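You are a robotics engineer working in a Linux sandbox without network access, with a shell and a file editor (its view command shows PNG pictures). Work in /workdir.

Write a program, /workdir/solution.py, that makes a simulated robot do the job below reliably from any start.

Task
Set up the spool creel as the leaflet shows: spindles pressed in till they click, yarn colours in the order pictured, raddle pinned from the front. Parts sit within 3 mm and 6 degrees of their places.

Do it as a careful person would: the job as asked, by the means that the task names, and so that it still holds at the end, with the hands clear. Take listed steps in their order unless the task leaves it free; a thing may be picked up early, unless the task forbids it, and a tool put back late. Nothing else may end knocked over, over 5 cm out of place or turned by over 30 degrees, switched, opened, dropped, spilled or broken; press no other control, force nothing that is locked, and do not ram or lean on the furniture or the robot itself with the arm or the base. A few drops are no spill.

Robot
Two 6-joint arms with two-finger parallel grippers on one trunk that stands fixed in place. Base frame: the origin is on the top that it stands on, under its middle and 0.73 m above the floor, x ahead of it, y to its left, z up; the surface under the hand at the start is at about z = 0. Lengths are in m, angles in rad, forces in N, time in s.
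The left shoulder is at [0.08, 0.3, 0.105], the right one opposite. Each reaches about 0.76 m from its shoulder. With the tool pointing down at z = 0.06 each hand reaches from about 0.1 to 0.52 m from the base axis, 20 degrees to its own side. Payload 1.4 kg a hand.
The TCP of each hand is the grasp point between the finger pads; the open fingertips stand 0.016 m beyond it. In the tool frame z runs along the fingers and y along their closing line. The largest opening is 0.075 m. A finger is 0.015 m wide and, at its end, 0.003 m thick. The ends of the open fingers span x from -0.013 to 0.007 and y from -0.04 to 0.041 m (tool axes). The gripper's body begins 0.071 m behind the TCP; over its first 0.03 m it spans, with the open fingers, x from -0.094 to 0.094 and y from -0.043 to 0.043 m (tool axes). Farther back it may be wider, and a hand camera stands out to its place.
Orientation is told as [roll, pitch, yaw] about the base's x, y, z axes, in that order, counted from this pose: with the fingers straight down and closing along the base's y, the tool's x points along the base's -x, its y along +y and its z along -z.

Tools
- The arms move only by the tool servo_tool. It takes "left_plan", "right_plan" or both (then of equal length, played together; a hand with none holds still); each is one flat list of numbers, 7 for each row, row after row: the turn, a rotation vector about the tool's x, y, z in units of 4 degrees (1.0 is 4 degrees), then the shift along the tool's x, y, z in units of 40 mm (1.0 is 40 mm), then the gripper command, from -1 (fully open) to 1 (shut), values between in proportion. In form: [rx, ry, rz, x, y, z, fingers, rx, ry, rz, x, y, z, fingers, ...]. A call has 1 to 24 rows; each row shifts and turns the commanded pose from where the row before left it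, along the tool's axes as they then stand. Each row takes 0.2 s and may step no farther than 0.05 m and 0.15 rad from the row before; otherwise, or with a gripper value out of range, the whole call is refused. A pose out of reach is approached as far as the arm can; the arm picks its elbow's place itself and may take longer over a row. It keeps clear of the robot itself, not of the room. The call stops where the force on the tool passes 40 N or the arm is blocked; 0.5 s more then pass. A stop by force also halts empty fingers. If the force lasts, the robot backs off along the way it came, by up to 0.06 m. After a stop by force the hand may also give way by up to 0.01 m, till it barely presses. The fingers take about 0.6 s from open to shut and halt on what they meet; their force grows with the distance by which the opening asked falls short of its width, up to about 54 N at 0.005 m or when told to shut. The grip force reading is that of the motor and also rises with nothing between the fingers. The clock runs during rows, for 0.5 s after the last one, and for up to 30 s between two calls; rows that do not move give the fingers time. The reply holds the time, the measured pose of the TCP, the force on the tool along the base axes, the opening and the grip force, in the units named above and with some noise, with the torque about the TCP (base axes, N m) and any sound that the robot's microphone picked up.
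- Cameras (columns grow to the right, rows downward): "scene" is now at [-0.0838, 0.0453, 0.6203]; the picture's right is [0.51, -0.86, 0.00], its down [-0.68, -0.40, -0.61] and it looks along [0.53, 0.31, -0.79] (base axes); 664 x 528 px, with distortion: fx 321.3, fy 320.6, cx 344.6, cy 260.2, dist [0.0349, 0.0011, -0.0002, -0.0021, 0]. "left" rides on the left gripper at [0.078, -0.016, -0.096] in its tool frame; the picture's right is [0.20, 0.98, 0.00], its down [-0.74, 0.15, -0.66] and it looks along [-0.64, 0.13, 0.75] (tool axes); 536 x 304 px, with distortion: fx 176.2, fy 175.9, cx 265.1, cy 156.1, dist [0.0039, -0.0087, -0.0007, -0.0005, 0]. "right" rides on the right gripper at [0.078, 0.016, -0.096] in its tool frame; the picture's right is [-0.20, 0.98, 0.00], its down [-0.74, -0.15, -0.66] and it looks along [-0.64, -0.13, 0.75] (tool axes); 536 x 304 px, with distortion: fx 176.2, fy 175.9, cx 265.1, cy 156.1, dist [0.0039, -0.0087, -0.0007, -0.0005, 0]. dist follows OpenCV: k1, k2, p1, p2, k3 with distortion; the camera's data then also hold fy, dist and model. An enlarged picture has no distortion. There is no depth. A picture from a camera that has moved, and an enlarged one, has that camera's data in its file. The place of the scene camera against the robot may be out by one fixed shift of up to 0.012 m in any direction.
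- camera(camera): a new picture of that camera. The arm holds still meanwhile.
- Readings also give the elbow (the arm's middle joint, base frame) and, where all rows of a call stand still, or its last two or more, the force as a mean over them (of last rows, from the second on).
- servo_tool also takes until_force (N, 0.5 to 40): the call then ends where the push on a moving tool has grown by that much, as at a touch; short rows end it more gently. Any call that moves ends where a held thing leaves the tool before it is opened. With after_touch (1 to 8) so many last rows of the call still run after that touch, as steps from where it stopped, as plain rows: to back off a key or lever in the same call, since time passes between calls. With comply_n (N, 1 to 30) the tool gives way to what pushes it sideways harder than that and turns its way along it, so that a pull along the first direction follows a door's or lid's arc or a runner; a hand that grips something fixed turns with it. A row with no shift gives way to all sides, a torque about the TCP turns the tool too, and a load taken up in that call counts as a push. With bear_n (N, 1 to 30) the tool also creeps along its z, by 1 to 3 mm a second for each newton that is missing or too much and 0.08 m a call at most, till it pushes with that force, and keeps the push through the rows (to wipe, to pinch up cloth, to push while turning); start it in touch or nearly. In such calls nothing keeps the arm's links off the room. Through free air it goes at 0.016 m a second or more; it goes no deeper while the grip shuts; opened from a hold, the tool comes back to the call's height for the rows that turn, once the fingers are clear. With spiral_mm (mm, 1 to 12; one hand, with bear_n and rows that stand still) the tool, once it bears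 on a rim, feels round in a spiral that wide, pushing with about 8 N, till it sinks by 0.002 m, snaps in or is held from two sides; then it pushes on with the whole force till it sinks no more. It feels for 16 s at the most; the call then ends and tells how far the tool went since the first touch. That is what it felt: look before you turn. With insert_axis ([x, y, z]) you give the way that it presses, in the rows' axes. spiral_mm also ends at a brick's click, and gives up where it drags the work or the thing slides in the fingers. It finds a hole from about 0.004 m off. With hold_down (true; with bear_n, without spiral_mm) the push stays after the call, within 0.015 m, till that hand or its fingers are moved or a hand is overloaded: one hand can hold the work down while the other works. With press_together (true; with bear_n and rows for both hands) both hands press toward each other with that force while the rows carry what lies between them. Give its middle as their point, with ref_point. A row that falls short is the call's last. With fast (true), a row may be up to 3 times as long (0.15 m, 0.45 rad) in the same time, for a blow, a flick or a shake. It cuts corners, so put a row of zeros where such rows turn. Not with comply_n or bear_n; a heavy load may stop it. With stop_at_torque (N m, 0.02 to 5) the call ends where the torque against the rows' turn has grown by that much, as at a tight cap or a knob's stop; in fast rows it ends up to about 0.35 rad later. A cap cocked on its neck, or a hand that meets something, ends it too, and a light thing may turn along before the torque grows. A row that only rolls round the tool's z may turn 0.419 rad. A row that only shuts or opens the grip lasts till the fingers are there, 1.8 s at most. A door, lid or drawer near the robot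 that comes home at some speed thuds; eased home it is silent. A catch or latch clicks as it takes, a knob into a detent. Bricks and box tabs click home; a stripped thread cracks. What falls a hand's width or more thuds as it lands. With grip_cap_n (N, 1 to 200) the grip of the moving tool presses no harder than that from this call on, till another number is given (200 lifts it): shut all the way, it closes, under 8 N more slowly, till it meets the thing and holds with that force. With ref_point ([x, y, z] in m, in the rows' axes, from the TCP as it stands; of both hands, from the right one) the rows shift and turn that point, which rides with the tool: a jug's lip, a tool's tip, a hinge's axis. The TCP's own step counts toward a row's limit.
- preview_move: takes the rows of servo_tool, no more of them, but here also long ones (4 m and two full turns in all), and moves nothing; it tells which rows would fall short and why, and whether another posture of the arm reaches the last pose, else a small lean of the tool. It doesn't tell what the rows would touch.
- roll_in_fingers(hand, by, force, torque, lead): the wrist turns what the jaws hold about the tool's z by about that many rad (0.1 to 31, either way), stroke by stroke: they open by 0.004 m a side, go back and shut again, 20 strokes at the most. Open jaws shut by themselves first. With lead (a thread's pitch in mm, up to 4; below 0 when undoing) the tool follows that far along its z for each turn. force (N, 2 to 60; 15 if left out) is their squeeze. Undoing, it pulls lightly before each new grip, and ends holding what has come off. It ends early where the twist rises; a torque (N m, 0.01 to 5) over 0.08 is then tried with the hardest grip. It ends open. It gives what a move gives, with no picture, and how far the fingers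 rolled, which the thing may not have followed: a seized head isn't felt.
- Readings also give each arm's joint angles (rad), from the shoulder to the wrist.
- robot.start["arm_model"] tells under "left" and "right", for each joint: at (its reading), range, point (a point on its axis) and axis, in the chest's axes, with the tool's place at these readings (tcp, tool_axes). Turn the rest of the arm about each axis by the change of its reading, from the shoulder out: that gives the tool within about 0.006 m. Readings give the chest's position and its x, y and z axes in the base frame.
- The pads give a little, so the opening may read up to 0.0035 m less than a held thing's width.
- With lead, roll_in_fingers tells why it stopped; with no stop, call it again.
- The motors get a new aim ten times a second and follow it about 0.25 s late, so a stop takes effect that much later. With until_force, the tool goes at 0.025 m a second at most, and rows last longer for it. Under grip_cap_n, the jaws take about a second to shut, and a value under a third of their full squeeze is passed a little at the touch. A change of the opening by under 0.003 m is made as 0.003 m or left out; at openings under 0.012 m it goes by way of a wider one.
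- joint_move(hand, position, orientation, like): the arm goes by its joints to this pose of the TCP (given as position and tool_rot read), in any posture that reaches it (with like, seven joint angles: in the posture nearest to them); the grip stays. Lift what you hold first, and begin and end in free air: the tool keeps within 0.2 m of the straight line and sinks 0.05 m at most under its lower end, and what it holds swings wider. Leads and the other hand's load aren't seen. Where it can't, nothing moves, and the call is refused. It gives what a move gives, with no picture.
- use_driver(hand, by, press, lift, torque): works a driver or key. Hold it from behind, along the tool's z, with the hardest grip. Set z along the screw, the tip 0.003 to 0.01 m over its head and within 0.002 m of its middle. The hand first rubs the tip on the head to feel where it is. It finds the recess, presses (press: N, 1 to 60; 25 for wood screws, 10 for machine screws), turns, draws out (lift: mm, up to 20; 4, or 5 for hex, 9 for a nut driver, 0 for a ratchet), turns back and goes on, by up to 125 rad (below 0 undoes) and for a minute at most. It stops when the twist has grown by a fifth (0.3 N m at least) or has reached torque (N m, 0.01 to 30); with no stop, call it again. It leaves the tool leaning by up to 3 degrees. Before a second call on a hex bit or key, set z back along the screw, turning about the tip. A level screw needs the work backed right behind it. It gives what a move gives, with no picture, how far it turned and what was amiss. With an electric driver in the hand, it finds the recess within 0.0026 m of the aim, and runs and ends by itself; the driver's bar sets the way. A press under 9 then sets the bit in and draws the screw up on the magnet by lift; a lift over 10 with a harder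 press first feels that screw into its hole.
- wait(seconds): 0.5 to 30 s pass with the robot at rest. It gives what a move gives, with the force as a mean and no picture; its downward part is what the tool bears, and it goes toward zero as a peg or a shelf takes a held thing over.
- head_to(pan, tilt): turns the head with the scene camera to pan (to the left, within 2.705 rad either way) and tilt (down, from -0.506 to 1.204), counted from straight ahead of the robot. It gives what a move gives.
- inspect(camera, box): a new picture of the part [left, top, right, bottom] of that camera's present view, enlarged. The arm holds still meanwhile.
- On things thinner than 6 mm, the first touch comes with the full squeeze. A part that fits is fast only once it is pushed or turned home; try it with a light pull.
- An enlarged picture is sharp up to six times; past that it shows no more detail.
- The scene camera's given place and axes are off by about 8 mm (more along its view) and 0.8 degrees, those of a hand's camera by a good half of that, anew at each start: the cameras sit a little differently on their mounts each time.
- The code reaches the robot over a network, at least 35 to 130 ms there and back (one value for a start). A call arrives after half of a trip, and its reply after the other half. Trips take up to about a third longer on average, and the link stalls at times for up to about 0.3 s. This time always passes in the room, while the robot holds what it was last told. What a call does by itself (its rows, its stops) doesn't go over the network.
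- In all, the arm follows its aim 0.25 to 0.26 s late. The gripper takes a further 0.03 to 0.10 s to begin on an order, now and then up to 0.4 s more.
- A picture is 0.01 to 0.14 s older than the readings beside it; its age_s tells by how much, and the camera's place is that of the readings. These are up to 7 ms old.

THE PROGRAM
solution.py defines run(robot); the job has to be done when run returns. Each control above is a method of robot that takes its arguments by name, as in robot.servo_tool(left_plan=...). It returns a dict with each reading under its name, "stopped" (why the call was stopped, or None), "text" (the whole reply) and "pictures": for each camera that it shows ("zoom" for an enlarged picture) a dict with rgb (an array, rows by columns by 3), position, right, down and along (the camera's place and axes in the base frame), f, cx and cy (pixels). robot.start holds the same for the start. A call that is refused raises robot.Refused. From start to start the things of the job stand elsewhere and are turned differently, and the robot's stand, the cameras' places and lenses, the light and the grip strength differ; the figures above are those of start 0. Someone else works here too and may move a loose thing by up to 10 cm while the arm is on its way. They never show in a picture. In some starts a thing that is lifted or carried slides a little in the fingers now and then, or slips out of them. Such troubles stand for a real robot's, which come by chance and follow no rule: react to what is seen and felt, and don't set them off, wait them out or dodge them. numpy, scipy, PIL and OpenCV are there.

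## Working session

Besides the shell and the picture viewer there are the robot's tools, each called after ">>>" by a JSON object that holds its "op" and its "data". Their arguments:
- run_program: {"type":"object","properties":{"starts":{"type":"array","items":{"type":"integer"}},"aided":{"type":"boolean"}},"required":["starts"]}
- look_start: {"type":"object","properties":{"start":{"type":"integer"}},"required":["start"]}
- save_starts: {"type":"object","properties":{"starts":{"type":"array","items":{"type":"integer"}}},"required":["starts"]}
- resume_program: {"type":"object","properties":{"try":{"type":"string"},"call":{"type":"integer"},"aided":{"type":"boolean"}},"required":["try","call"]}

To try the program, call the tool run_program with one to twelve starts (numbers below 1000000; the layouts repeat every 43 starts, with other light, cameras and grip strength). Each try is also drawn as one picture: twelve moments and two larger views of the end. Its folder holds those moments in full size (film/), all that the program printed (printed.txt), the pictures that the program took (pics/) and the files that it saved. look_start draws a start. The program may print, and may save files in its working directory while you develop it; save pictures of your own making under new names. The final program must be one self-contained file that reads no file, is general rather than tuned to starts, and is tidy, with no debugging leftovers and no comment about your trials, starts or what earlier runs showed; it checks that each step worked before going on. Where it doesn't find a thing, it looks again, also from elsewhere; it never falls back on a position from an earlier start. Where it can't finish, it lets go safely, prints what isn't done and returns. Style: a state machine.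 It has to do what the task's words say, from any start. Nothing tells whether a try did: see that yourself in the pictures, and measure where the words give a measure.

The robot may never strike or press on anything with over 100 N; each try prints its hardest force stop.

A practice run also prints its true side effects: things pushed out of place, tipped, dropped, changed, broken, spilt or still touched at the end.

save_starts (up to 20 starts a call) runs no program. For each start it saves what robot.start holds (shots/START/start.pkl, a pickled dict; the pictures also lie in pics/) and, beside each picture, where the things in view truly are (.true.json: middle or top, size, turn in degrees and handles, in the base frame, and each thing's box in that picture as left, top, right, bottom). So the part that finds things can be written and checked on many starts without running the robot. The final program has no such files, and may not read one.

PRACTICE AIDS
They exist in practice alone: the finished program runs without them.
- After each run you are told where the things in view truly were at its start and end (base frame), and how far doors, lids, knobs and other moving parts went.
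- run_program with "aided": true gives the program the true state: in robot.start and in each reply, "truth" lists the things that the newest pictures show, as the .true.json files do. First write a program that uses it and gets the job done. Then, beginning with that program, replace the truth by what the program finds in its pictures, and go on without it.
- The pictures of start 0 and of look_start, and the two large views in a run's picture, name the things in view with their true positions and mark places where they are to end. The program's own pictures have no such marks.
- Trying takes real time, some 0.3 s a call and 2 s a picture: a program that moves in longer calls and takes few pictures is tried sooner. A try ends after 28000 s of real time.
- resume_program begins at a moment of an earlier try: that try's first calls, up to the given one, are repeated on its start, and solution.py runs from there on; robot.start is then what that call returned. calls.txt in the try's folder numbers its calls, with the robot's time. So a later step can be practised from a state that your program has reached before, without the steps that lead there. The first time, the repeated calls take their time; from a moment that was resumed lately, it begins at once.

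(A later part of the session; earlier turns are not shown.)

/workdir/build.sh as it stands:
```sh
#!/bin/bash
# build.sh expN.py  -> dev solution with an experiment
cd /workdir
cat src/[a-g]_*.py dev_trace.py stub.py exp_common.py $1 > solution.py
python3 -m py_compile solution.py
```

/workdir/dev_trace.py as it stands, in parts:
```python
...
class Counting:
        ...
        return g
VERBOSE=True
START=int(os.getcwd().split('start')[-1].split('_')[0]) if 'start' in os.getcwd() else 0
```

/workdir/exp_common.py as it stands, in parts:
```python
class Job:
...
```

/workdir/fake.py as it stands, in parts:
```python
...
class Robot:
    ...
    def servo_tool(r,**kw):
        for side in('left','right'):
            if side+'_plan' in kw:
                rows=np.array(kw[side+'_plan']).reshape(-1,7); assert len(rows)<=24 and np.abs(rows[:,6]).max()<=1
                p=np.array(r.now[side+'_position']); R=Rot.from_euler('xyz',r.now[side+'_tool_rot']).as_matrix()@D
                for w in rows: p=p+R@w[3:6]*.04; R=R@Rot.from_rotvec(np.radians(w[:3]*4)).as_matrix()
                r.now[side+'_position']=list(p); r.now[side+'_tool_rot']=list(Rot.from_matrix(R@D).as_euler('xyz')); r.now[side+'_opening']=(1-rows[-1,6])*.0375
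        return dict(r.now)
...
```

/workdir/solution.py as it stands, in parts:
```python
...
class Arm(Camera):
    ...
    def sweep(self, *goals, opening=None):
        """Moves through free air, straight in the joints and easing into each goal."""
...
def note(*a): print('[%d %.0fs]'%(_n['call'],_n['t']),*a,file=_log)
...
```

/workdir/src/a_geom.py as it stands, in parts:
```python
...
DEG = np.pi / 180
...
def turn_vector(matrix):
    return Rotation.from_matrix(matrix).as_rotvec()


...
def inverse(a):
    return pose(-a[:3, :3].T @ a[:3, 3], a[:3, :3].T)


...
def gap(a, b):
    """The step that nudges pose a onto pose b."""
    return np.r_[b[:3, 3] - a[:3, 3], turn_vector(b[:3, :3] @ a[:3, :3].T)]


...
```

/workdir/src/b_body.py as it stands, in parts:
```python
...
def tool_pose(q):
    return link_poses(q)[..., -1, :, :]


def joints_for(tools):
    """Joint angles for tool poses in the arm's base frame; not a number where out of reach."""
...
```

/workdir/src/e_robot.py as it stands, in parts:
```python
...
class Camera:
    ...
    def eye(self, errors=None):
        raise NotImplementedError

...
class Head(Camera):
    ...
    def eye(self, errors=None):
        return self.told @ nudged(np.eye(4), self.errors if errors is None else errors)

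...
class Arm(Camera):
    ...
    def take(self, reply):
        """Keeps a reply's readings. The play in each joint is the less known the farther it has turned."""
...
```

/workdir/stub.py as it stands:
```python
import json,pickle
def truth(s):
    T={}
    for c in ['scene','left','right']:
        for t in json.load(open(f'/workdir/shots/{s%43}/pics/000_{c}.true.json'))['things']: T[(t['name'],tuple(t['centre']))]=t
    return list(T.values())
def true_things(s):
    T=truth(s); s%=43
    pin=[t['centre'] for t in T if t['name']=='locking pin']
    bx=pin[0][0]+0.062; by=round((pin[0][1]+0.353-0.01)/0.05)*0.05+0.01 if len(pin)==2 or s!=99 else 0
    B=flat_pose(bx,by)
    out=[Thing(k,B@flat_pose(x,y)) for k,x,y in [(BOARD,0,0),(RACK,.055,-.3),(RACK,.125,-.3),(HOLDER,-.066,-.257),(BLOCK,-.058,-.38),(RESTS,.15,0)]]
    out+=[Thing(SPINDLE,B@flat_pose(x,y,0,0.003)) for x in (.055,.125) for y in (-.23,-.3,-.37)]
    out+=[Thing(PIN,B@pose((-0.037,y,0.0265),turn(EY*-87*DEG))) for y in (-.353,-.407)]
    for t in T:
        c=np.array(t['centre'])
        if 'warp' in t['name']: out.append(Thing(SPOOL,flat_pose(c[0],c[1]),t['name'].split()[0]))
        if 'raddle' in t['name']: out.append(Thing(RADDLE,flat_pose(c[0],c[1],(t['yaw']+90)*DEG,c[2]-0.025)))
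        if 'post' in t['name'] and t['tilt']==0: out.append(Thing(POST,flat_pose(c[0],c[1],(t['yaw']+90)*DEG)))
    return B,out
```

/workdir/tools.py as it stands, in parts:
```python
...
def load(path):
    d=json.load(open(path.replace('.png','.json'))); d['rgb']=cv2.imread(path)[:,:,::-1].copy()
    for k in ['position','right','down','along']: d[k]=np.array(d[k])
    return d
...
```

```bash
cd /workdir; d=$(ls -d runs/*/ | tail -1); cat $d/out.txt | cut -c1-220
```

```text
[2 3s] rest   1.8   0.9   0.2 |   1.7   0.9   0.2 |   1.7   0.9   0.2 |   1.7   1.0   0.2
[2 3s] (0, 0, 0)      1.7   1.0   0.2 |   1.7   1.0   0.2 |   1.7   1.0   0.2 |   1.7   1.0   0.2 |   1.7   1.0   0.2 [0.5 0.2 0.6]
[2 3s] (0, 0, 0)      1.7   1.0   0.2 |   1.7   1.0   0.2 |   1.7   1.0   0.2 |   1.7   1.0   0.2 |   1.7   1.0   0.2 [ 1.6 -0.1  0.6]
[2 3s] (3, 0, 0)     -0.1   1.2  -1.0 |   0.1   1.3  -0.8 |   0.2   1.3  -0.8 |   0.2   1.3  -0.7 |   0.3   1.3  -0.7 [-2.9 -1.9 -1.4]
[2 3s] (3, 0, 0)      0.4   1.3   0.1 |   0.5   1.3   0.2 |   0.6   1.3   0.3 |   0.6   1.4   0.4 |   0.7   1.4   0.4 [-3.9 -1.1 -2.7]
[2 3s] (-3, 0, 0)     1.8   1.5  -0.3 |   1.8   1.2  -0.1 |   1.7   1.2  -0.1 |   1.7   1.2  -0.2 |   1.7   1.2  -0.2 [3.2 1.  0.9]
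[2 3s] (0, 1, 0)      1.4   1.3  -0.5 |   1.4   1.4  -0.4 |   1.4   1.4  -0.4 |   1.4   1.4  -0.4 |   1.5   1.5  -0.3 [-0.1 -1.  -1. ]
[2 3s] (0, 1, 0)      1.5   0.5  -0.3 |   1.5   0.5  -0.3 |   1.5   0.5  -0.3 |   1.5   0.5  -0.3 |   1.5   0.5  -0.3 [ 0.4  0.1 -1. ]
[2 3s] (0, -1, 0)     1.5   1.5  -0.2 |   1.5   1.5  -0.2 |   1.5   1.6  -0.2 |   1.6   1.6  -0.2 |   1.6   1.6  -0.2 [ 0.6 -0.6  0.3]
[2 3s] (0, 0, -10)    0.0   1.2  -0.5 |   1.8   1.9  -0.1 |   1.7   1.9  -0.2 |   1.7   1.9  -0.3 |   1.7   1.9  -0.3 [ 1.2 -0.6  1.1]
[2 3s] (0, 0, -1)     2.3   1.4   0.6 |   2.3   1.4   0.6 |   2.3   1.4   0.6 |   2.3   1.4   0.6 |   2.3   1.4   0.5 [-0.8 -0.9  1. ]
[2 3s] (0, 0, 10)     5.5   2.6  -1.0 |   4.4   2.0  -0.9 |   4.4   2.0  -0.8 |   4.5   2.1  -0.8 |   4.5   2.1  -0.7 [-1.1 -1.1 -3.4]
[2 3s] (0, 10, 0)     5.4   0.7   1.3 |   5.8   0.7   1.4 |   5.9   0.8   1.5 |   5.9   0.8   1.5 |   5.9   0.9   1.6 [-2.5 -2.3 -2.6]
[2 3s] still (0, 0, 0)      5.9   0.7   1.8 |   5.9   0.7   1.8 |   5.9   0.7   1.9 [-2.  -2.5 -1.8]
[2 3s] still (3, 0, 0)      4.2   1.0   2.0 |   4.3   1.0   2.1 |   4.3   1.0   2.1 [-3.4 -2.2 -3.4]
[2 3s] still (3, 0, 0)      2.8   1.1   0.7 |   2.8   1.2   0.8 |   2.9   1.2   0.8 [-3.  -2.3 -2.2]
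[2 3s] still (-3, 0, 0)     4.9   2.3   1.0 |   4.9   2.3   1.0 |   4.8   2.3   0.9 [4.4 0.6 2. ]
[2 3s] still (0, 1, 0)      4.7   1.3   0.9 |   4.7   1.3   0.8 |   4.6   1.3   0.8 [4.1 0.9 1.5]
[2 3s] still (0, 1, 0)      4.2   2.1   0.5 |   4.2   2.1   0.5 |   4.2   2.1   0.5 [ 1.4 -0.7  0.5]
[2 3s] still (0, -1, 0)     4.3   1.4   0.4 |   4.2   1.4   0.3 |   4.2   1.4   0.3 [3.4 1.7 0.8]
[2 3s] still (0, 0, -10)    0.7   0.5  -0.7 |   0.7   0.5  -0.7 |   0.6   0.5  -0.8 [3.6 2.  2. ]
[2 3s] still (0, 0, -1)     1.1   0.6  -1.1 |   1.1   0.6  -1.2 |   1.0   0.6  -1.2 [2.3 1.4 1.7]
[2 3s] still (0, 0, 10)     3.2   2.3  -1.0 |   3.2   2.4  -0.9 |   3.3   2.4  -0.8 [-1.4 -1.2 -2.3]
[2 3s] still (0, 10, 0)     4.5   2.3  -0.8 |   4.5   2.3  -0.8 |   4.6   2.4  -0.7 [-3.4 -3.5 -2.7]
[2 3s] zero rows   4.6   2.4  -0.6 |   4.6   2.4  -0.6 |   4.6   2.4  -0.6 |   4.7   2.4  -0.5 |   4.7   2.5  -0.5 |   4.7   2.5  -0.5 |   4.7   2.5  -0.4 |   4.7   2.5  -0.4
[2 3s] slow (0, 0, -20)    1.0   0.6  -0.9 |   1.2   0.7  -0.9 |   1.2   0.6  -0.9 |   1.1   0.6  -1.0 [2.4 0.9 2.6]
[2 3s] slow (0, 0, 20)     4.5   1.8  -0.2 |   4.0   2.0   0.1 |   4.1   2.0   0.2 |   4.1   2.0   0.3 [-1.2 -0.9 -3.8]
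[2 3s] slow (20, 0, 0)     1.9   0.3  -0.4 |   2.0   0.3  -0.3 |   2.0   0.3  -0.2 |   2.1   0.3  -0.1 [-4.7 -1.8 -2. ]
[2 3s] slow (-20, 0, 0)    5.9   1.9   1.2 |   5.8   1.9   1.1 |   5.7   1.9   1.1 |   5.7   1.9   1.0 [5.  0.2 1.8]
```

```bash
cd /workdir; cat > exp2.py <<'E'
def run(robot):
    j=Job(Counting(robot)); log=[]
    class A: pass
    for arm in j.arms:
        cmd=arm.read.copy(); s=arm.name
        def go(qs,tag):
            nonlocal cmd
            rows=[]
            for T in tool_pose(np.array(qs)):
                st=inverse(cmd)@T; cmd=T; rows+=[*(turn_vector(st[:3,:3])/(4*DEG)),*(st[:3,3]/0.04),-1]
            r=robot.servo_tool(**{s+'_plan':[float(v) for v in rows]}); arm.take(r)
            log.append((s,tag,np.array(qs[-1]),arm.q.copy(),np.r_[arm.force,r[s+'_wrist_torque']]))
        for base in [np.array([0,-0.1,0.03,1.2,0,0]),np.array([0.3*arm.sign,-0.3,0.6,0.6,0.3,0.5]),np.array([-0.5*arm.sign,0.45,-0.45,1.0,-0.3,-0.5])][:3 if s=='left' else 2]:
            go(np.linspace(joints_for(cmd),base,17)[1:],'to')
            for a in (1,2,1.5,1,0.5,0,-0.5,-1,-2,-1.5,-1,-0.5,0,0.5,1):
                go([base+a*np.array([.012,.012,.012,.025,.025,.025])]*2,a)
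    pickle.dump(log,open('log.pkl','wb'))
E
./build.sh exp2.py; python3 fake.py 0 2>&1 | tail -3
```

```text
(no output)
```

>>> {"op": "run_program", "data": {"starts": [0,22]}}

```text
start 0: the program ran to its end; ended at 90 s after 80 calls; force stops 0; side effects: none; picture: runs/017_start0/film.png
truly, at the start (base frame, m): blue warp spool middle [0.327, 0.695, 0.034], turned -92.0 degrees; orange warp spool middle [0.136, 0.556, 0.034], turned -98.0 degrees; cream warp spool middle [0.49, 0.687, 0.034], turned -93.0 degrees; green warp spool middle [0.102, 0.663, 0.034], turned 119.0 degrees; yellow warp spool middle [0.268, 0.574, 0.034], turned -91.0 degrees; red warp spool middle [0.506, 0.609, 0.034], turned 124.0 degrees; forked post middle [0.45, -0.089, 0.043], turned 79.0 degrees; forked post middle [0.247, -0.087, 0.043], turned 136.0 degrees; raddle middle [0.458, 0.36, 0.027], turned -90.0 degrees; locking pin middle [0.246, 0.007, 0.028], turned -90.0 degrees; locking pin middle [0.246, -0.047, 0.028], turned -90.0 degrees; spool spindle middle [0.363, 0.13, 0.057], turned -90.0 degrees; spool spindle middle [0.363, 0.06, 0.057], turned -90.0 degrees; spool spindle middle [0.363, -0.01, 0.057], turned -90.0 degrees; spool spindle middle [0.433, 0.13, 0.057], turned -90.0 degrees; spool spindle middle [0.433, 0.06, 0.057], turned -90.0 degrees
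truly, at the end (base frame, m): blue warp spool middle [0.327, 0.695, 0.034], turned -92.0 degrees; orange warp spool middle [0.136, 0.556, 0.034], turned -98.0 degrees; cream warp spool middle [0.49, 0.687, 0.034], turned -93.0 degrees; green warp spool middle [0.102, 0.663, 0.034], turned 119.0 degrees; yellow warp spool middle [0.268, 0.574, 0.034], turned -91.0 degrees; red warp spool middle [0.506, 0.609, 0.034], turned 124.0 degrees; forked post middle [0.45, -0.089, 0.043], turned 79.0 degrees; forked post middle [0.247, -0.087, 0.043], turned 136.0 degrees; raddle middle [0.458, 0.36, 0.027], turned -90.0 degrees; locking pin middle [0.246, 0.007, 0.028], turned -90.0 degrees; locking pin middle [0.246, -0.047, 0.028], turned -90.0 degrees; spool spindle middle [0.363, 0.13, 0.057], turned -90.0 degrees; spool spindle middle [0.363, 0.06, 0.057], turned -90.0 degrees; spool spindle middle [0.363, -0.01, 0.057], turned -90.0 degrees; spool spindle middle [0.433, 0.13, 0.057], turned -90.0 degrees; spool spindle middle [0.433, 0.06, 0.057], turned -90.0 degrees

start 22: the program ran to its end; ended at 92 s after 80 calls; force stops 0; side effects: none; picture: runs/017_start22/film.png
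truly, at the start (base frame, m): blue warp spool middle [0.312, 0.674, 0.034], turned -97.0 degrees; orange warp spool middle [0.104, 0.508, 0.034], turned -55.0 degrees; cream warp spool middle [0.409, 0.722, 0.034], turned -64.0 degrees; green warp spool middle [0.136, 0.684, 0.034], turned -76.0 degrees; yellow warp spool middle [0.315, 0.588, 0.034], turned -76.0 degrees; red warp spool middle [0.409, 0.572, 0.034], turned -95.0 degrees; forked post middle [0.362, -0.103, 0.043], turned 1.0 degrees; forked post middle [0.314, 0.015, 0.043], turned -51.0 degrees; raddle middle [0.458, 0.36, 0.027], turned -90.0 degrees; locking pin middle [0.246, 0.007, 0.028], turned -90.0 degrees; locking pin middle [0.246, -0.047, 0.028], turned -90.0 degrees; spool spindle middle [0.363, 0.13, 0.057], turned -90.0 degrees; spool spindle middle [0.363, 0.06, 0.057], turned -90.0 degrees; spool spindle middle [0.363, -0.01, 0.057], turned -90.0 degrees; spool spindle middle [0.433, 0.13, 0.057], turned -90.0 degrees; spool spindle middle [0.433, 0.06, 0.057], turned -90.0 degrees
truly, at the end (base frame, m): blue warp spool middle [0.312, 0.674, 0.034], turned -97.0 degrees; orange warp spool middle [0.104, 0.508, 0.034], turned -55.0 degrees; cream warp spool middle [0.409, 0.722, 0.034], turned -64.0 degrees; green warp spool middle [0.136, 0.684, 0.034], turned -76.0 degrees; yellow warp spool middle [0.315, 0.588, 0.034], turned -76.0 degrees; red warp spool middle [0.409, 0.572, 0.034], turned -95.0 degrees; forked post middle [0.362, -0.103, 0.043], turned 1.0 degrees; forked post middle [0.314, 0.015, 0.043], turned -51.0 degrees; raddle middle [0.458, 0.36, 0.027], turned -90.0 degrees; locking pin middle [0.246, 0.007, 0.028], turned -90.0 degrees; locking pin middle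 [0.246, -0.047, 0.028], turned -90.0 degrees; spool spindle middle [0.363, 0.13, 0.057], turned -90.0 degrees; spool spindle middle [0.363, 0.06, 0.057], turned -90.0 degrees; spool spindle middle [0.363, -0.01, 0.057], turned -90.0 degrees; spool spindle middle [0.433, 0.13, 0.057], turned -90.0 degrees; spool spindle middle [0.433, 0.06, 0.057], turned -90.0 degrees
```

```bash
cd /workdir; python3 - <<'E'
import pickle,glob,numpy as np
np.set_printoptions(precision=1,suppress=True,linewidth=200)
for n,d in enumerate(sorted(glob.glob('runs/017*'))):
    log=pickle.load(open(d+'/log.pkl','rb'))
    if n==0:
        for s,tag,c,q,w in log[:16]: print(tag,(c-q)*1000,w[:3],w[3:]*10)
    for k in range(0,len(log),16):
        L=log[k:k+16]; e=np.array([c-q for s,t,c,q,w in L])*1000
        print(d,L[0][0],'half band',(e[2]-e[9])/2,(e[15]-e[9])/2,'mid',(e[2]+e[9])/2,'arrive',e[0]-(e[2]+e[9])/2)
E
```

```text
to [ -0.9  -6.1   4.  -10.6   4.1   1.9] [4.3 0.6 4.2] [-0.7  0.5  0.1]
1 [-0.7 -2.8 10.   2.5  7.5  5. ] [ 0.2 -0.8  2.6] [-0.7 -0.9  0.4]
2 [-1.2 -1.3  8.8  0.8  7.2  8.4] [-3.3 -2.2 -1.9] [-0.4 -1.   0.7]
1.5 [ -6.3  -8.2   7.9 -14.2  -1.6  -3.2] [ 0.  -0.8 -3.5] [0.6 0.4 0. ]
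1 [ -5.3  -2.6   3.7 -11.5  -5.  -12.4] [2.4 1.2 0.8] [ 0.9  0.9 -0.4]
0.5 [ -3.1  -2.3   4.6 -12.9  -6.  -14.3] [5.2 0.1 3.2] [ 0.7  0.9 -0.6]
0 [  0.6  -1.4  -0.7 -12.6 -12.1  -8.5] [-0.5  0.4 -2.9] [ 0.6  1.  -0.4]
-0.5 [ -1.8  -5.1   2.5 -13.7  -7.1 -13.2] [ 0.6  1.1 -3.6] [ 0.8  0.9 -0.2]
-1 [  2.3  -6.3   5.6 -17.7 -10.7  -6. ] [-0.4  1.6 -3.3] [ 0.7  0.5 -0.7]
-2 [ -4.  -10.7  11.6 -18.6  -5.4 -12.6] [-1.3  1.4 -3.3] [ 1.1  0.6 -0.9]
-1.5 [-2.7 -5.1  4.1 -7.3  5.5 -1.3] [ 4.5 -0.3  2.6] [-0.1  0.8  0. ]
-1 [-0.5 -3.8  7.3  5.   7.1  6.2] [ 1.  -0.5  2.6] [-0.5 -0.3  0.6]
-0.5 [-2.3 -5.5  7.   6.7  9.2  7.7] [-1.6  0.3 -2.2] [-0.6 -0.4  0.8]
0 [ 5.5 -6.4 10.6  2.2  3.3 13.9] [-3.5  0.8 -4.1] [-0.9 -0.7  0.1]
0.5 [ 0.2 -8.8 16.2  0.2  9.9  7.2] [ 0.3 -1.6  1.4] [-0.6 -0.7  0.3]
1 [ 3.5 -3.5 11.8  1.3  3.8  8.9] [-0.9 -1.3 -0.3] [-0.7 -0.8  0.5]
runs/017_start0 left half band [ 1.4  4.7 -1.4  9.7  6.3 10.5] [ 3.8  3.6  0.1  9.9  4.6 10.8] mid [-2.6 -6.  10.2 -8.9  0.9 -2.1] arrive [ 1.7 -0.1 -6.2 -1.8  3.2  4. ]
runs/017_start0 left half band [0.2 3.8 2.4 9.1 9.2 9.4] [ 1.7  4.   2.   7.   7.2 11.4] mid [-0.8 -4.1  0.8 -0.2 -0.6 -1.4] arrive [ -4.8  -5.6  10.7 -22.1  14.3  12. ]
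runs/017_start0 left half band [ 2.3 11.3 -4.5 11.1  8.7 10.3] [  1.5  12.  -10.1  15.4   8.    9.5] mid [-1.1 -0.3 -4.9  1.2  0.7  2.3] arrive [  0.4  19.9 -21.   17.9 -13.  -21.9]
runs/017_start0 right half band [ 2.1  2.7 -1.8 14.1  9.6 10.4] [ 0.4  2.2  0.4 10.5  9.8 11.9] mid [ 3.5 -5.   4.2 -4.1 -3.4  0.8] arrive [-6.2 -1.9 -0.3 -7.7 -0.1 -8.7]
runs/017_start0 right half band [ 0.8  7.3 -1.8 10.7  9.1 11.8] [-0.9  2.8  0.4 12.1 11.4  7.5] mid [ 5.   0.5  0.4 -6.2 -2.3  6.2] arrive [ -7.2  -7.6   6.5 -10.8  15.1  10.9]
runs/017_start22 left half band [ 2.5  3.9  0.3 11.9  5.4 11.6] [ 0.1  2.9  1.  10.2  5.9 11. ] mid [ 1.  -3.3  8.9 -6.3  0.8 -2.4] arrive [-1.8 -2.6 -0.5 -8.9  6.1  7.1]
runs/017_start22 left half band [ 2.3  1.2  2.5 12.3  6.9  9.8] [ 1.8  0.1  5.2 11.1  7.   7.1] mid [-0.3  5.8 -6.7  0.6  1.4 -0.4] arrive [  2.6 -10.4   9.1 -21.7   7.9  13.2]
runs/017_start22 left half band [ 2.8  9.5 -6.3 17.7  6.1 12.9] [  4.    9.9 -12.1  22.2   5.1  13. ] mid [-3.2  0.  -3.8 -1.6  1.9 -2.6] arrive [  0.2  14.  -22.5  26.6 -13.6 -21.6]
runs/017_start22 right half band [ 0.6  2.6  1.2 11.4  8.5 10. ] [-2.6  4.9 -0.4  9.5 11.6  6.9] mid [ 7.6 -6.7  3.7 -2.3 -1.2  3.5] arrive [ -8.6   0.5  -0.5  -9.5  -3.7 -12.6]
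runs/017_start22 right half band [ 3.6  6.8 -1.9 11.6  6.8 10.2] [ 1.7  3.5  3.4 11.8  8.5  9.6] mid [ 3.   0.2 -5.4 -1.3 -0.4  0.4] arrive [ -2.9  -4.4   9.  -21.2  16.   20.5]
```

```bash
cd /workdir; python3 - <<'E'
import pickle,glob,numpy as np
for f in 'a_geom b_body'.split(): exec(open(f'/workdir/src/{f}.py').read())
np.set_printoptions(precision=1,suppress=True,linewidth=200)
A,B=[pickle.load(open(d+'/log.pkl','rb')) for d in sorted(glob.glob('runs/017*'))]
def tau(q,w):
    T=tool_pose(q); J=np.array([gap(T,tool_pose(q+1e-6*e))/1e-6 for e in np.eye(6)]); return -J@w
for a,b in list(zip(A,B))[16:32]:
    print('%4s'%a[1],(a[2]-a[3])*1000,(b[2]-b[3])*1000,tau(a[3],a[4])*10)
E=np.array([(a[2]-a[3]) for a in A+B]).reshape(-1,16,6); T=np.array([tau(a[3],a[4]) for a in A+B]).reshape(-1,16,6)
E=(E-E.mean(1,keepdims=True)).reshape(-1,6); T=(T-T.mean(1,keepdims=True)).reshape(-1,6)
np.set_printoptions(precision=2)
print('corr',[round(np.corrcoef(E[:,j],T[:,j])[0,1],2) for j in range(6)],'kp',(E*T).sum(0)/(E*E).sum(0),'std',E.std(0)*1000,T.std(0))
E
```

```text
  to [ -5.6  -9.8  11.5 -22.3  13.7  10.6] [  2.4  -4.6   2.3 -21.1   9.2  12.8] [ 5.5  4.1 17.  10.8  2.7 -0.1]
   1 [-4.8 -1.4  6.2  9.1  9.8  3.1] [ 6.4 -0.5 -1.9  7.9  5.1 14.2] [-0.   7.8  8.1  2.4 -0.7  0.4]
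   2 [-0.6 -0.3  3.2  8.9  8.6  8. ] [ 2.   7.1 -4.2 12.9  8.2  9.4] [ 3.7  1.8 -3.2 -2.9  2.6  1.9]
 1.5 [-5.2 -6.5  5.4 -7.  -2.3 -3.7] [  1.4  -0.1 -10.6   2.5  -3.4  -4.5] [ 3.3 -2.1  1.4  2.5  1.7 -0.1]
   1 [ -0.3  -7.2   1.2 -14.8  -6.5 -12.1] [  1.9  -5.8  -1.1 -12.8 -10.3  -7.2] [ -2.7  -9.2 -11.3  -3.8  -0.3  -0.7]
 0.5 [ -1.4   0.8  -5.5  -9.2 -10.  -13.3] [  5.5   0.3  -3.6 -12.3 -11.4  -4.3] [-2.  -6.1 -2.9  0.6 -1.  -1.4]
   0 [ -2.4  -3.3  -3.5  -8.7  -3.4 -10.5] [  3.5  -2.6   1.4 -17.  -14.1  -3.8] [ -2.6  -8.3 -14.9  -7.3  -0.5  -0.2]
-0.5 [ -4.   -6.4  -2.3 -10.8  -6.7 -11. ] [ -2.6   0.8   2.9 -20.   -6.  -12.7] [-0.5 -7.1 -7.7 -2.5  0.4 -0.5]
  -1 [-2.3 -7.   0.8 -8.1 -7.2 -9.5] [ -1.7   2.4  -0.7 -21.   -7.7 -10.4] [-4.2  0.   6.3  4.5 -2.9 -1.7]
  -2 [ -1.1  -8.   -1.6  -9.2  -9.8 -10.8] [ -2.6   4.6  -9.3 -11.7  -5.5 -10.3] [ -4.9  -9.1 -11.8  -5.   -2.1  -0.8]
-1.5 [ 4.  -5.7  4.9  2.  -1.3  2.3] [ 0.8  2.6  0.3 -0.8  7.2  0.7] [ -3.9  -2.7 -10.1  -6.1  -1.2   0.1]
  -1 [-0.  -0.1  3.   8.3  7.6  9.2] [ 0.   5.9  5.5  1.5 11.8  9. ] [ 3.1  6.6 13.4  7.9  1.6  0.7]
-0.5 [-1.7  0.8  5.   2.9 11.6  6.2] [ 4.9 -4.7 12.4  2.4  2.  12.7] [ 1.  -4.7 -9.9 -4.2  2.3  1.9]
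   0 [-0.4  1.6 -0.4 10.1  7.7  6.7] [ 4.  -1.4  9.8  2.4  7.5 11.1] [ 0.   0.2 -5.3 -4.   0.6  1.3]
 0.5 [-1.1 -0.6  5.3  5.7 11.1  5.5] [0.  0.3 3.8 9.9 8.3 5.7] [-0.6  1.3 -2.8 -2.5  0.4  0.8]
   1 [ 2.4 -0.   2.4  4.7  4.6 12.1] [ 0.9  4.7  1.1 10.4  8.5  4. ] [ 4.3  6.5 14.1  7.9  1.6  0.4]
corr [np.float64(0.17), np.float64(0.21), np.float64(0.16), np.float64(-0.06), np.float64(0.68), np.float64(0.7)] kp [25.07 29.54 31.42 -3.96 17.09  7.93] std [ 2.72  5.35  6.46 11.82  7.99  9.47] [0.4  0.76 1.3  0.84 0.2  0.11]
```

```bash
cd /workdir; cat > exp2.py <<'E'
def run(robot):
    j=Job(Counting(robot)); L,R=j.arms
    L.sweep(np.array([0,-0.1,0.03,1.2,0,0]))
    q=np.array([0,-0.05,0.4,0.7,0,0]); L.sweep(q)
    def row(dq,**kw):
        st=inverse(tool_pose(q))@tool_pose(q+dq)
        r=robot.servo_tool(left_plan=[*map(float,turn_vector(st[:3,:3])/(4*DEG)),*map(float,st[:3,3]/0.04),-1],**kw); L.take(r); return r
    for jn,step in [(0,1),(1,1),(2,1),(3,3),(4,3)]:
        for sg in (1,-1):
            out=[]; oth=[]; F=[]
            for k in range(16):
                b=L.q; row(sg*step*0.001*np.eye(6)[jn]); d=(L.q-b)*1000; out.append(d[jn]); oth.append(np.abs(np.delete(d,[jn,3,4,5])).max()); F.append(L.force[[1,2,0,0,1][jn]])
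            note(jn,sg*step,np.array(out).round(1),'\n    other',np.array(oth).round(1),'\n    F',np.array(F))
E
./build.sh exp2.py; sed -i 's/^VERBOSE=True/VERBOSE=False/' solution.py; python3 fake.py 0 2>&1 | tail -3
```

```text
(no output)
```

>>> {"op": "run_program", "data": {"starts": [0]}}

```text
start 0: the program ran to its end; ended at 124 s after 162 calls; force stops 0; side effects: none; picture: runs/018_start0/film.png
truly, at the start (base frame, m): blue warp spool middle [0.327, 0.695, 0.034], turned -92.0 degrees; orange warp spool middle [0.136, 0.556, 0.034], turned -98.0 degrees; cream warp spool middle [0.49, 0.687, 0.034], turned -93.0 degrees; green warp spool middle [0.102, 0.663, 0.034], turned 119.0 degrees; yellow warp spool middle [0.268, 0.574, 0.034], turned -91.0 degrees; red warp spool middle [0.506, 0.609, 0.034], turned 124.0 degrees; forked post middle [0.45, -0.089, 0.043], turned 79.0 degrees; forked post middle [0.247, -0.087, 0.043], turned 136.0 degrees; raddle middle [0.458, 0.36, 0.027], turned -90.0 degrees; locking pin middle [0.246, 0.007, 0.028], turned -90.0 degrees; locking pin middle [0.246, -0.047, 0.028], turned -90.0 degrees; spool spindle middle [0.363, 0.13, 0.057], turned -90.0 degrees; spool spindle middle [0.363, 0.06, 0.057], turned -90.0 degrees; spool spindle middle [0.363, -0.01, 0.057], turned -90.0 degrees; spool spindle middle [0.433, 0.13, 0.057], turned -90.0 degrees; spool spindle middle [0.433, 0.06, 0.057], turned -90.0 degrees
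truly, at the end (base frame, m): blue warp spool middle [0.327, 0.695, 0.034], turned -92.0 degrees; orange warp spool middle [0.136, 0.556, 0.034], turned -98.0 degrees; cream warp spool middle [0.49, 0.687, 0.034], turned -93.0 degrees; green warp spool middle [0.102, 0.663, 0.034], turned 119.0 degrees; yellow warp spool middle [0.268, 0.574, 0.034], turned -91.0 degrees; red warp spool middle [0.506, 0.609, 0.034], turned 124.0 degrees; forked post middle [0.45, -0.089, 0.043], turned 79.0 degrees; forked post middle [0.247, -0.087, 0.043], turned 136.0 degrees; raddle middle [0.458, 0.36, 0.027], turned -90.0 degrees; locking pin middle [0.246, 0.007, 0.028], turned -90.0 degrees; locking pin middle [0.246, -0.047, 0.028], turned -90.0 degrees; spool spindle middle [0.363, 0.13, 0.057], turned -90.0 degrees; spool spindle middle [0.363, 0.06, 0.057], turned -90.0 degrees; spool spindle middle [0.363, -0.01, 0.057], turned -90.0 degrees; spool spindle middle [0.433, 0.13, 0.057], turned -90.0 degrees; spool spindle middle [0.433, 0.06, 0.057], turned -90.0 degrees
```

```bash
cd /workdir; d=$(ls -d runs/*/ | tail -1); cat $d/out.txt | cut -c1-220 | tr -s ' '
```

```text
[2 3s] 0 1 [ 1.4 1.4 2.2 0. 2.8 -0.3 0. 1.4 2. -0. -0.6 0.3 2.2 0. 2.2 1.9] 
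 other [5.2 0.4 2.4 0.4 1.3 0.7 0. 1.1 0.4 1.1 1.1 1.8 1.6 0.4 1.5 0.7] 
 F [-0.7 -0.3 -0.5 -0.6 -0.7 -1.5 -0.6 -1.5 -0.7 -0.5 -0.7 -0.3 -0.4 -1. -0.6 -1.2]
[2 3s] 0 -1 [-1. -1.7 -1.6 0.7 -1.7 0.7 -1.4 0. -1.4 0. -1.5 0.3 -1.7 0. 0. -1. ] 
 other [5. 0.4 0.4 0.4 1.2 1.5 0.7 0.4 0.4 0. 1. 0.4 0.8 0. 0. 0.7] 
 F [-0.1 -0.4 0.1 0. 0.9 0.5 0.9 0.6 0.6 0.9 1.1 0.8 1. 0.9 0.4 1. ]
[2 3s] 1 1 [ 0. 0.5 0.3 0.4 0. 2.4 5.7 -0.4 -0.9 1.3 -1. -0.3 0. 0.2 0.5 5. ] 
 other [0. 0.4 4.3 0. 0. 2.4 5.4 0.7 4.6 1.9 6.5 0.7 0. 2.4 0.3 3. ] 
 F [ 1.6 0.7 2.7 0.9 -0.2 -0.9 0.2 0.7 3.3 2.7 3. 1.7 2.5 1.8 1.4 -1.7]
[2 3s] 1 -1 [ 3.5 -2.6 -1. -0.7 -1.3 0.4 0.3 -0. -3.1 -0.4 0.3 0. -5.7 -0.1 0.4 -0.7] 
 other [5.8 3.3 2.7 1.8 1.4 0.7 3.4 0.4 2.7 0.6 2. 0. 5.4 0.7 1.1 0.7] 
 F [-2.6 2.6 0.1 -2.7 -0.2 -2.9 -4.1 -3.2 -3.9 -5. -3.3 -2.9 1.4 -1. -0.1 -3.5]
[2 3s] 2 1 [-0.2 1.7 0.4 2.8 0.7 3.7 1.1 -0.7 -0.7 -0.8 3.2 1.4 5.2 -1.1 0.4 -0.9] 
 other [3.8 0.5 0.4 2.8 2. 2.5 4.4 1.2 1.1 1.9 1.7 1.7 2.6 1.4 0. 5. ] 
 F [ 5.2 5.8 5.3 4.8 5.5 5.8 6.2 -5. -4.2 -3.1 1.8 1. 1.4 2. 1.5 -5.6]
[2 3s] 2 -1 [-3.2 -1.5 -4.8 -0.6 0. -2.8 2.4 -1. 1.5 -0.7 0. -1.4 -0.4 -1.1 -1.4 0. ] 
 other [3.3 2. 3.7 0.5 0. 3.3 1. 5.2 1.3 0.3 0. 1.7 0. 4.4 2.7 2.2] 
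 F [-4.5 -6.8 -5.2 -5.9 -5.3 -0.2 1.3 4. 0.1 0.5 1.5 -0.6 -1.2 5. 2.2 -0.4]
[2 3s] 3 3 [ 0.8 0.4 -0.1 4.7 3.2 -0.4 0.6 8.4 2.7 -0.9 -0. 9.7 0.5 0.2 6.7 0.2] 
 other [1.4 2.5 2.8 8.4 0.9 4.6 3.7 9.3 1.7 3.5 3.1 6.3 2. 1. 0.3 3.2] 
 F [-0.2 5.9 2.5 -5.7 -0.4 5. 6.3 -4.8 -3.2 4.3 5.9 -4.6 1. 4.5 -2.5 6.6]
[2 3s] 3 -3 [ -0.4 0. -0.3 2.5 -1.8 -0. -0.8 -11.2 -1.1 -1.6 0.2 -5.3 -4.3 -1.5 -0.2 0. ] 
 other [3.2 0.4 2.8 1.6 4.6 0.4 0.9 4.2 2.4 2.9 3.2 2.7 3.4 2.4 5.6 0. ] 
 F [-0.4 -1.4 1.9 -3.6 3.9 4. -5.3 5.2 -2.8 -4. -5.9 5.7 -1. -4.3 -6. -5.5]
[2 3s] 4 3 [-0.2 3.5 -0.2 -0.2 5.4 2.4 2. 5.5 -0. 6.4 -0. 2.7 4.5 -0.3 6.7 2.5] 
 other [3.2 5.2 0.8 2.4 0.8 1. 2.5 2. 2.1 2.7 2.1 1.4 1. 2.5 2.9 1. ] 
 F [ 0.8 1.2 0.8 -0.1 0.5 0.5 -0.5 0.7 -0.1 -0.4 -0.4 -0.2 0.1 0.7 0.7 -0.2]
[2 3s] 4 -3 [ 2.4 0. 0.5 -1.6 -5.9 0.8 -0. -5.6 0. -6.2 -0. -5. -3.9 -1.6 -3.4 -3.1] 
 other [0.8 0.4 4.2 1.7 4.7 4.6 0.7 1.1 0.7 0.4 0.4 1. 1.4 1.2 1.1 1.7] 
 F [ 0. 0.1 1.3 -0.1 -1.6 0.8 -0.6 0.5 -1.7 -0.1 0.6 -0.9 -0.1 -0.6 -0.1 -0.5]
```

```bash
cd /workdir && ls && wc -l src/*.py *.py
```

```text
__pycache__
build.sh
cal0.pkl
cal0.py
cal1.py
cal2.py
dev0.py
dev1.py
dev_trace.py
exp1.py
exp2.py
exp_common.py
fake.py
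geo0.py
geo1.py
geo2.py
geo3.py
geo4.py
geo5.py
geo6.py
kin.py
o1.py
pics
runs
sh.py
shots
solution.py
src
start0
stub.py
t_ekf.py
t_pin.py
t_plan.py
tools.py
view
views.pkl
   199 src/a_geom.py
   122 src/b_body.py
   145 src/c_vision.py
   128 src/d_kit.py
   195 src/e_robot.py
   139 src/f_plan.py
    97 src/g_look.py
    52 cal0.py
    36 cal1.py
    44 cal2.py
    25 dev0.py
    19 dev1.py
    27 dev_trace.py
    20 exp1.py
    13 exp2.py
    64 exp_common.py
    23 fake.py
    90 geo0.py
    22 geo1.py
    39 geo2.py
    33 geo3.py
    14 geo4.py
    30 geo5.py
    28 geo6.py
    33 kin.py
     9 o1.py
     5 sh.py
  1149 solution.py
    20 stub.py
    22 t_ekf.py
    27 t_pin.py
    33 t_plan.py
    17 tools.py
  2919 total
```

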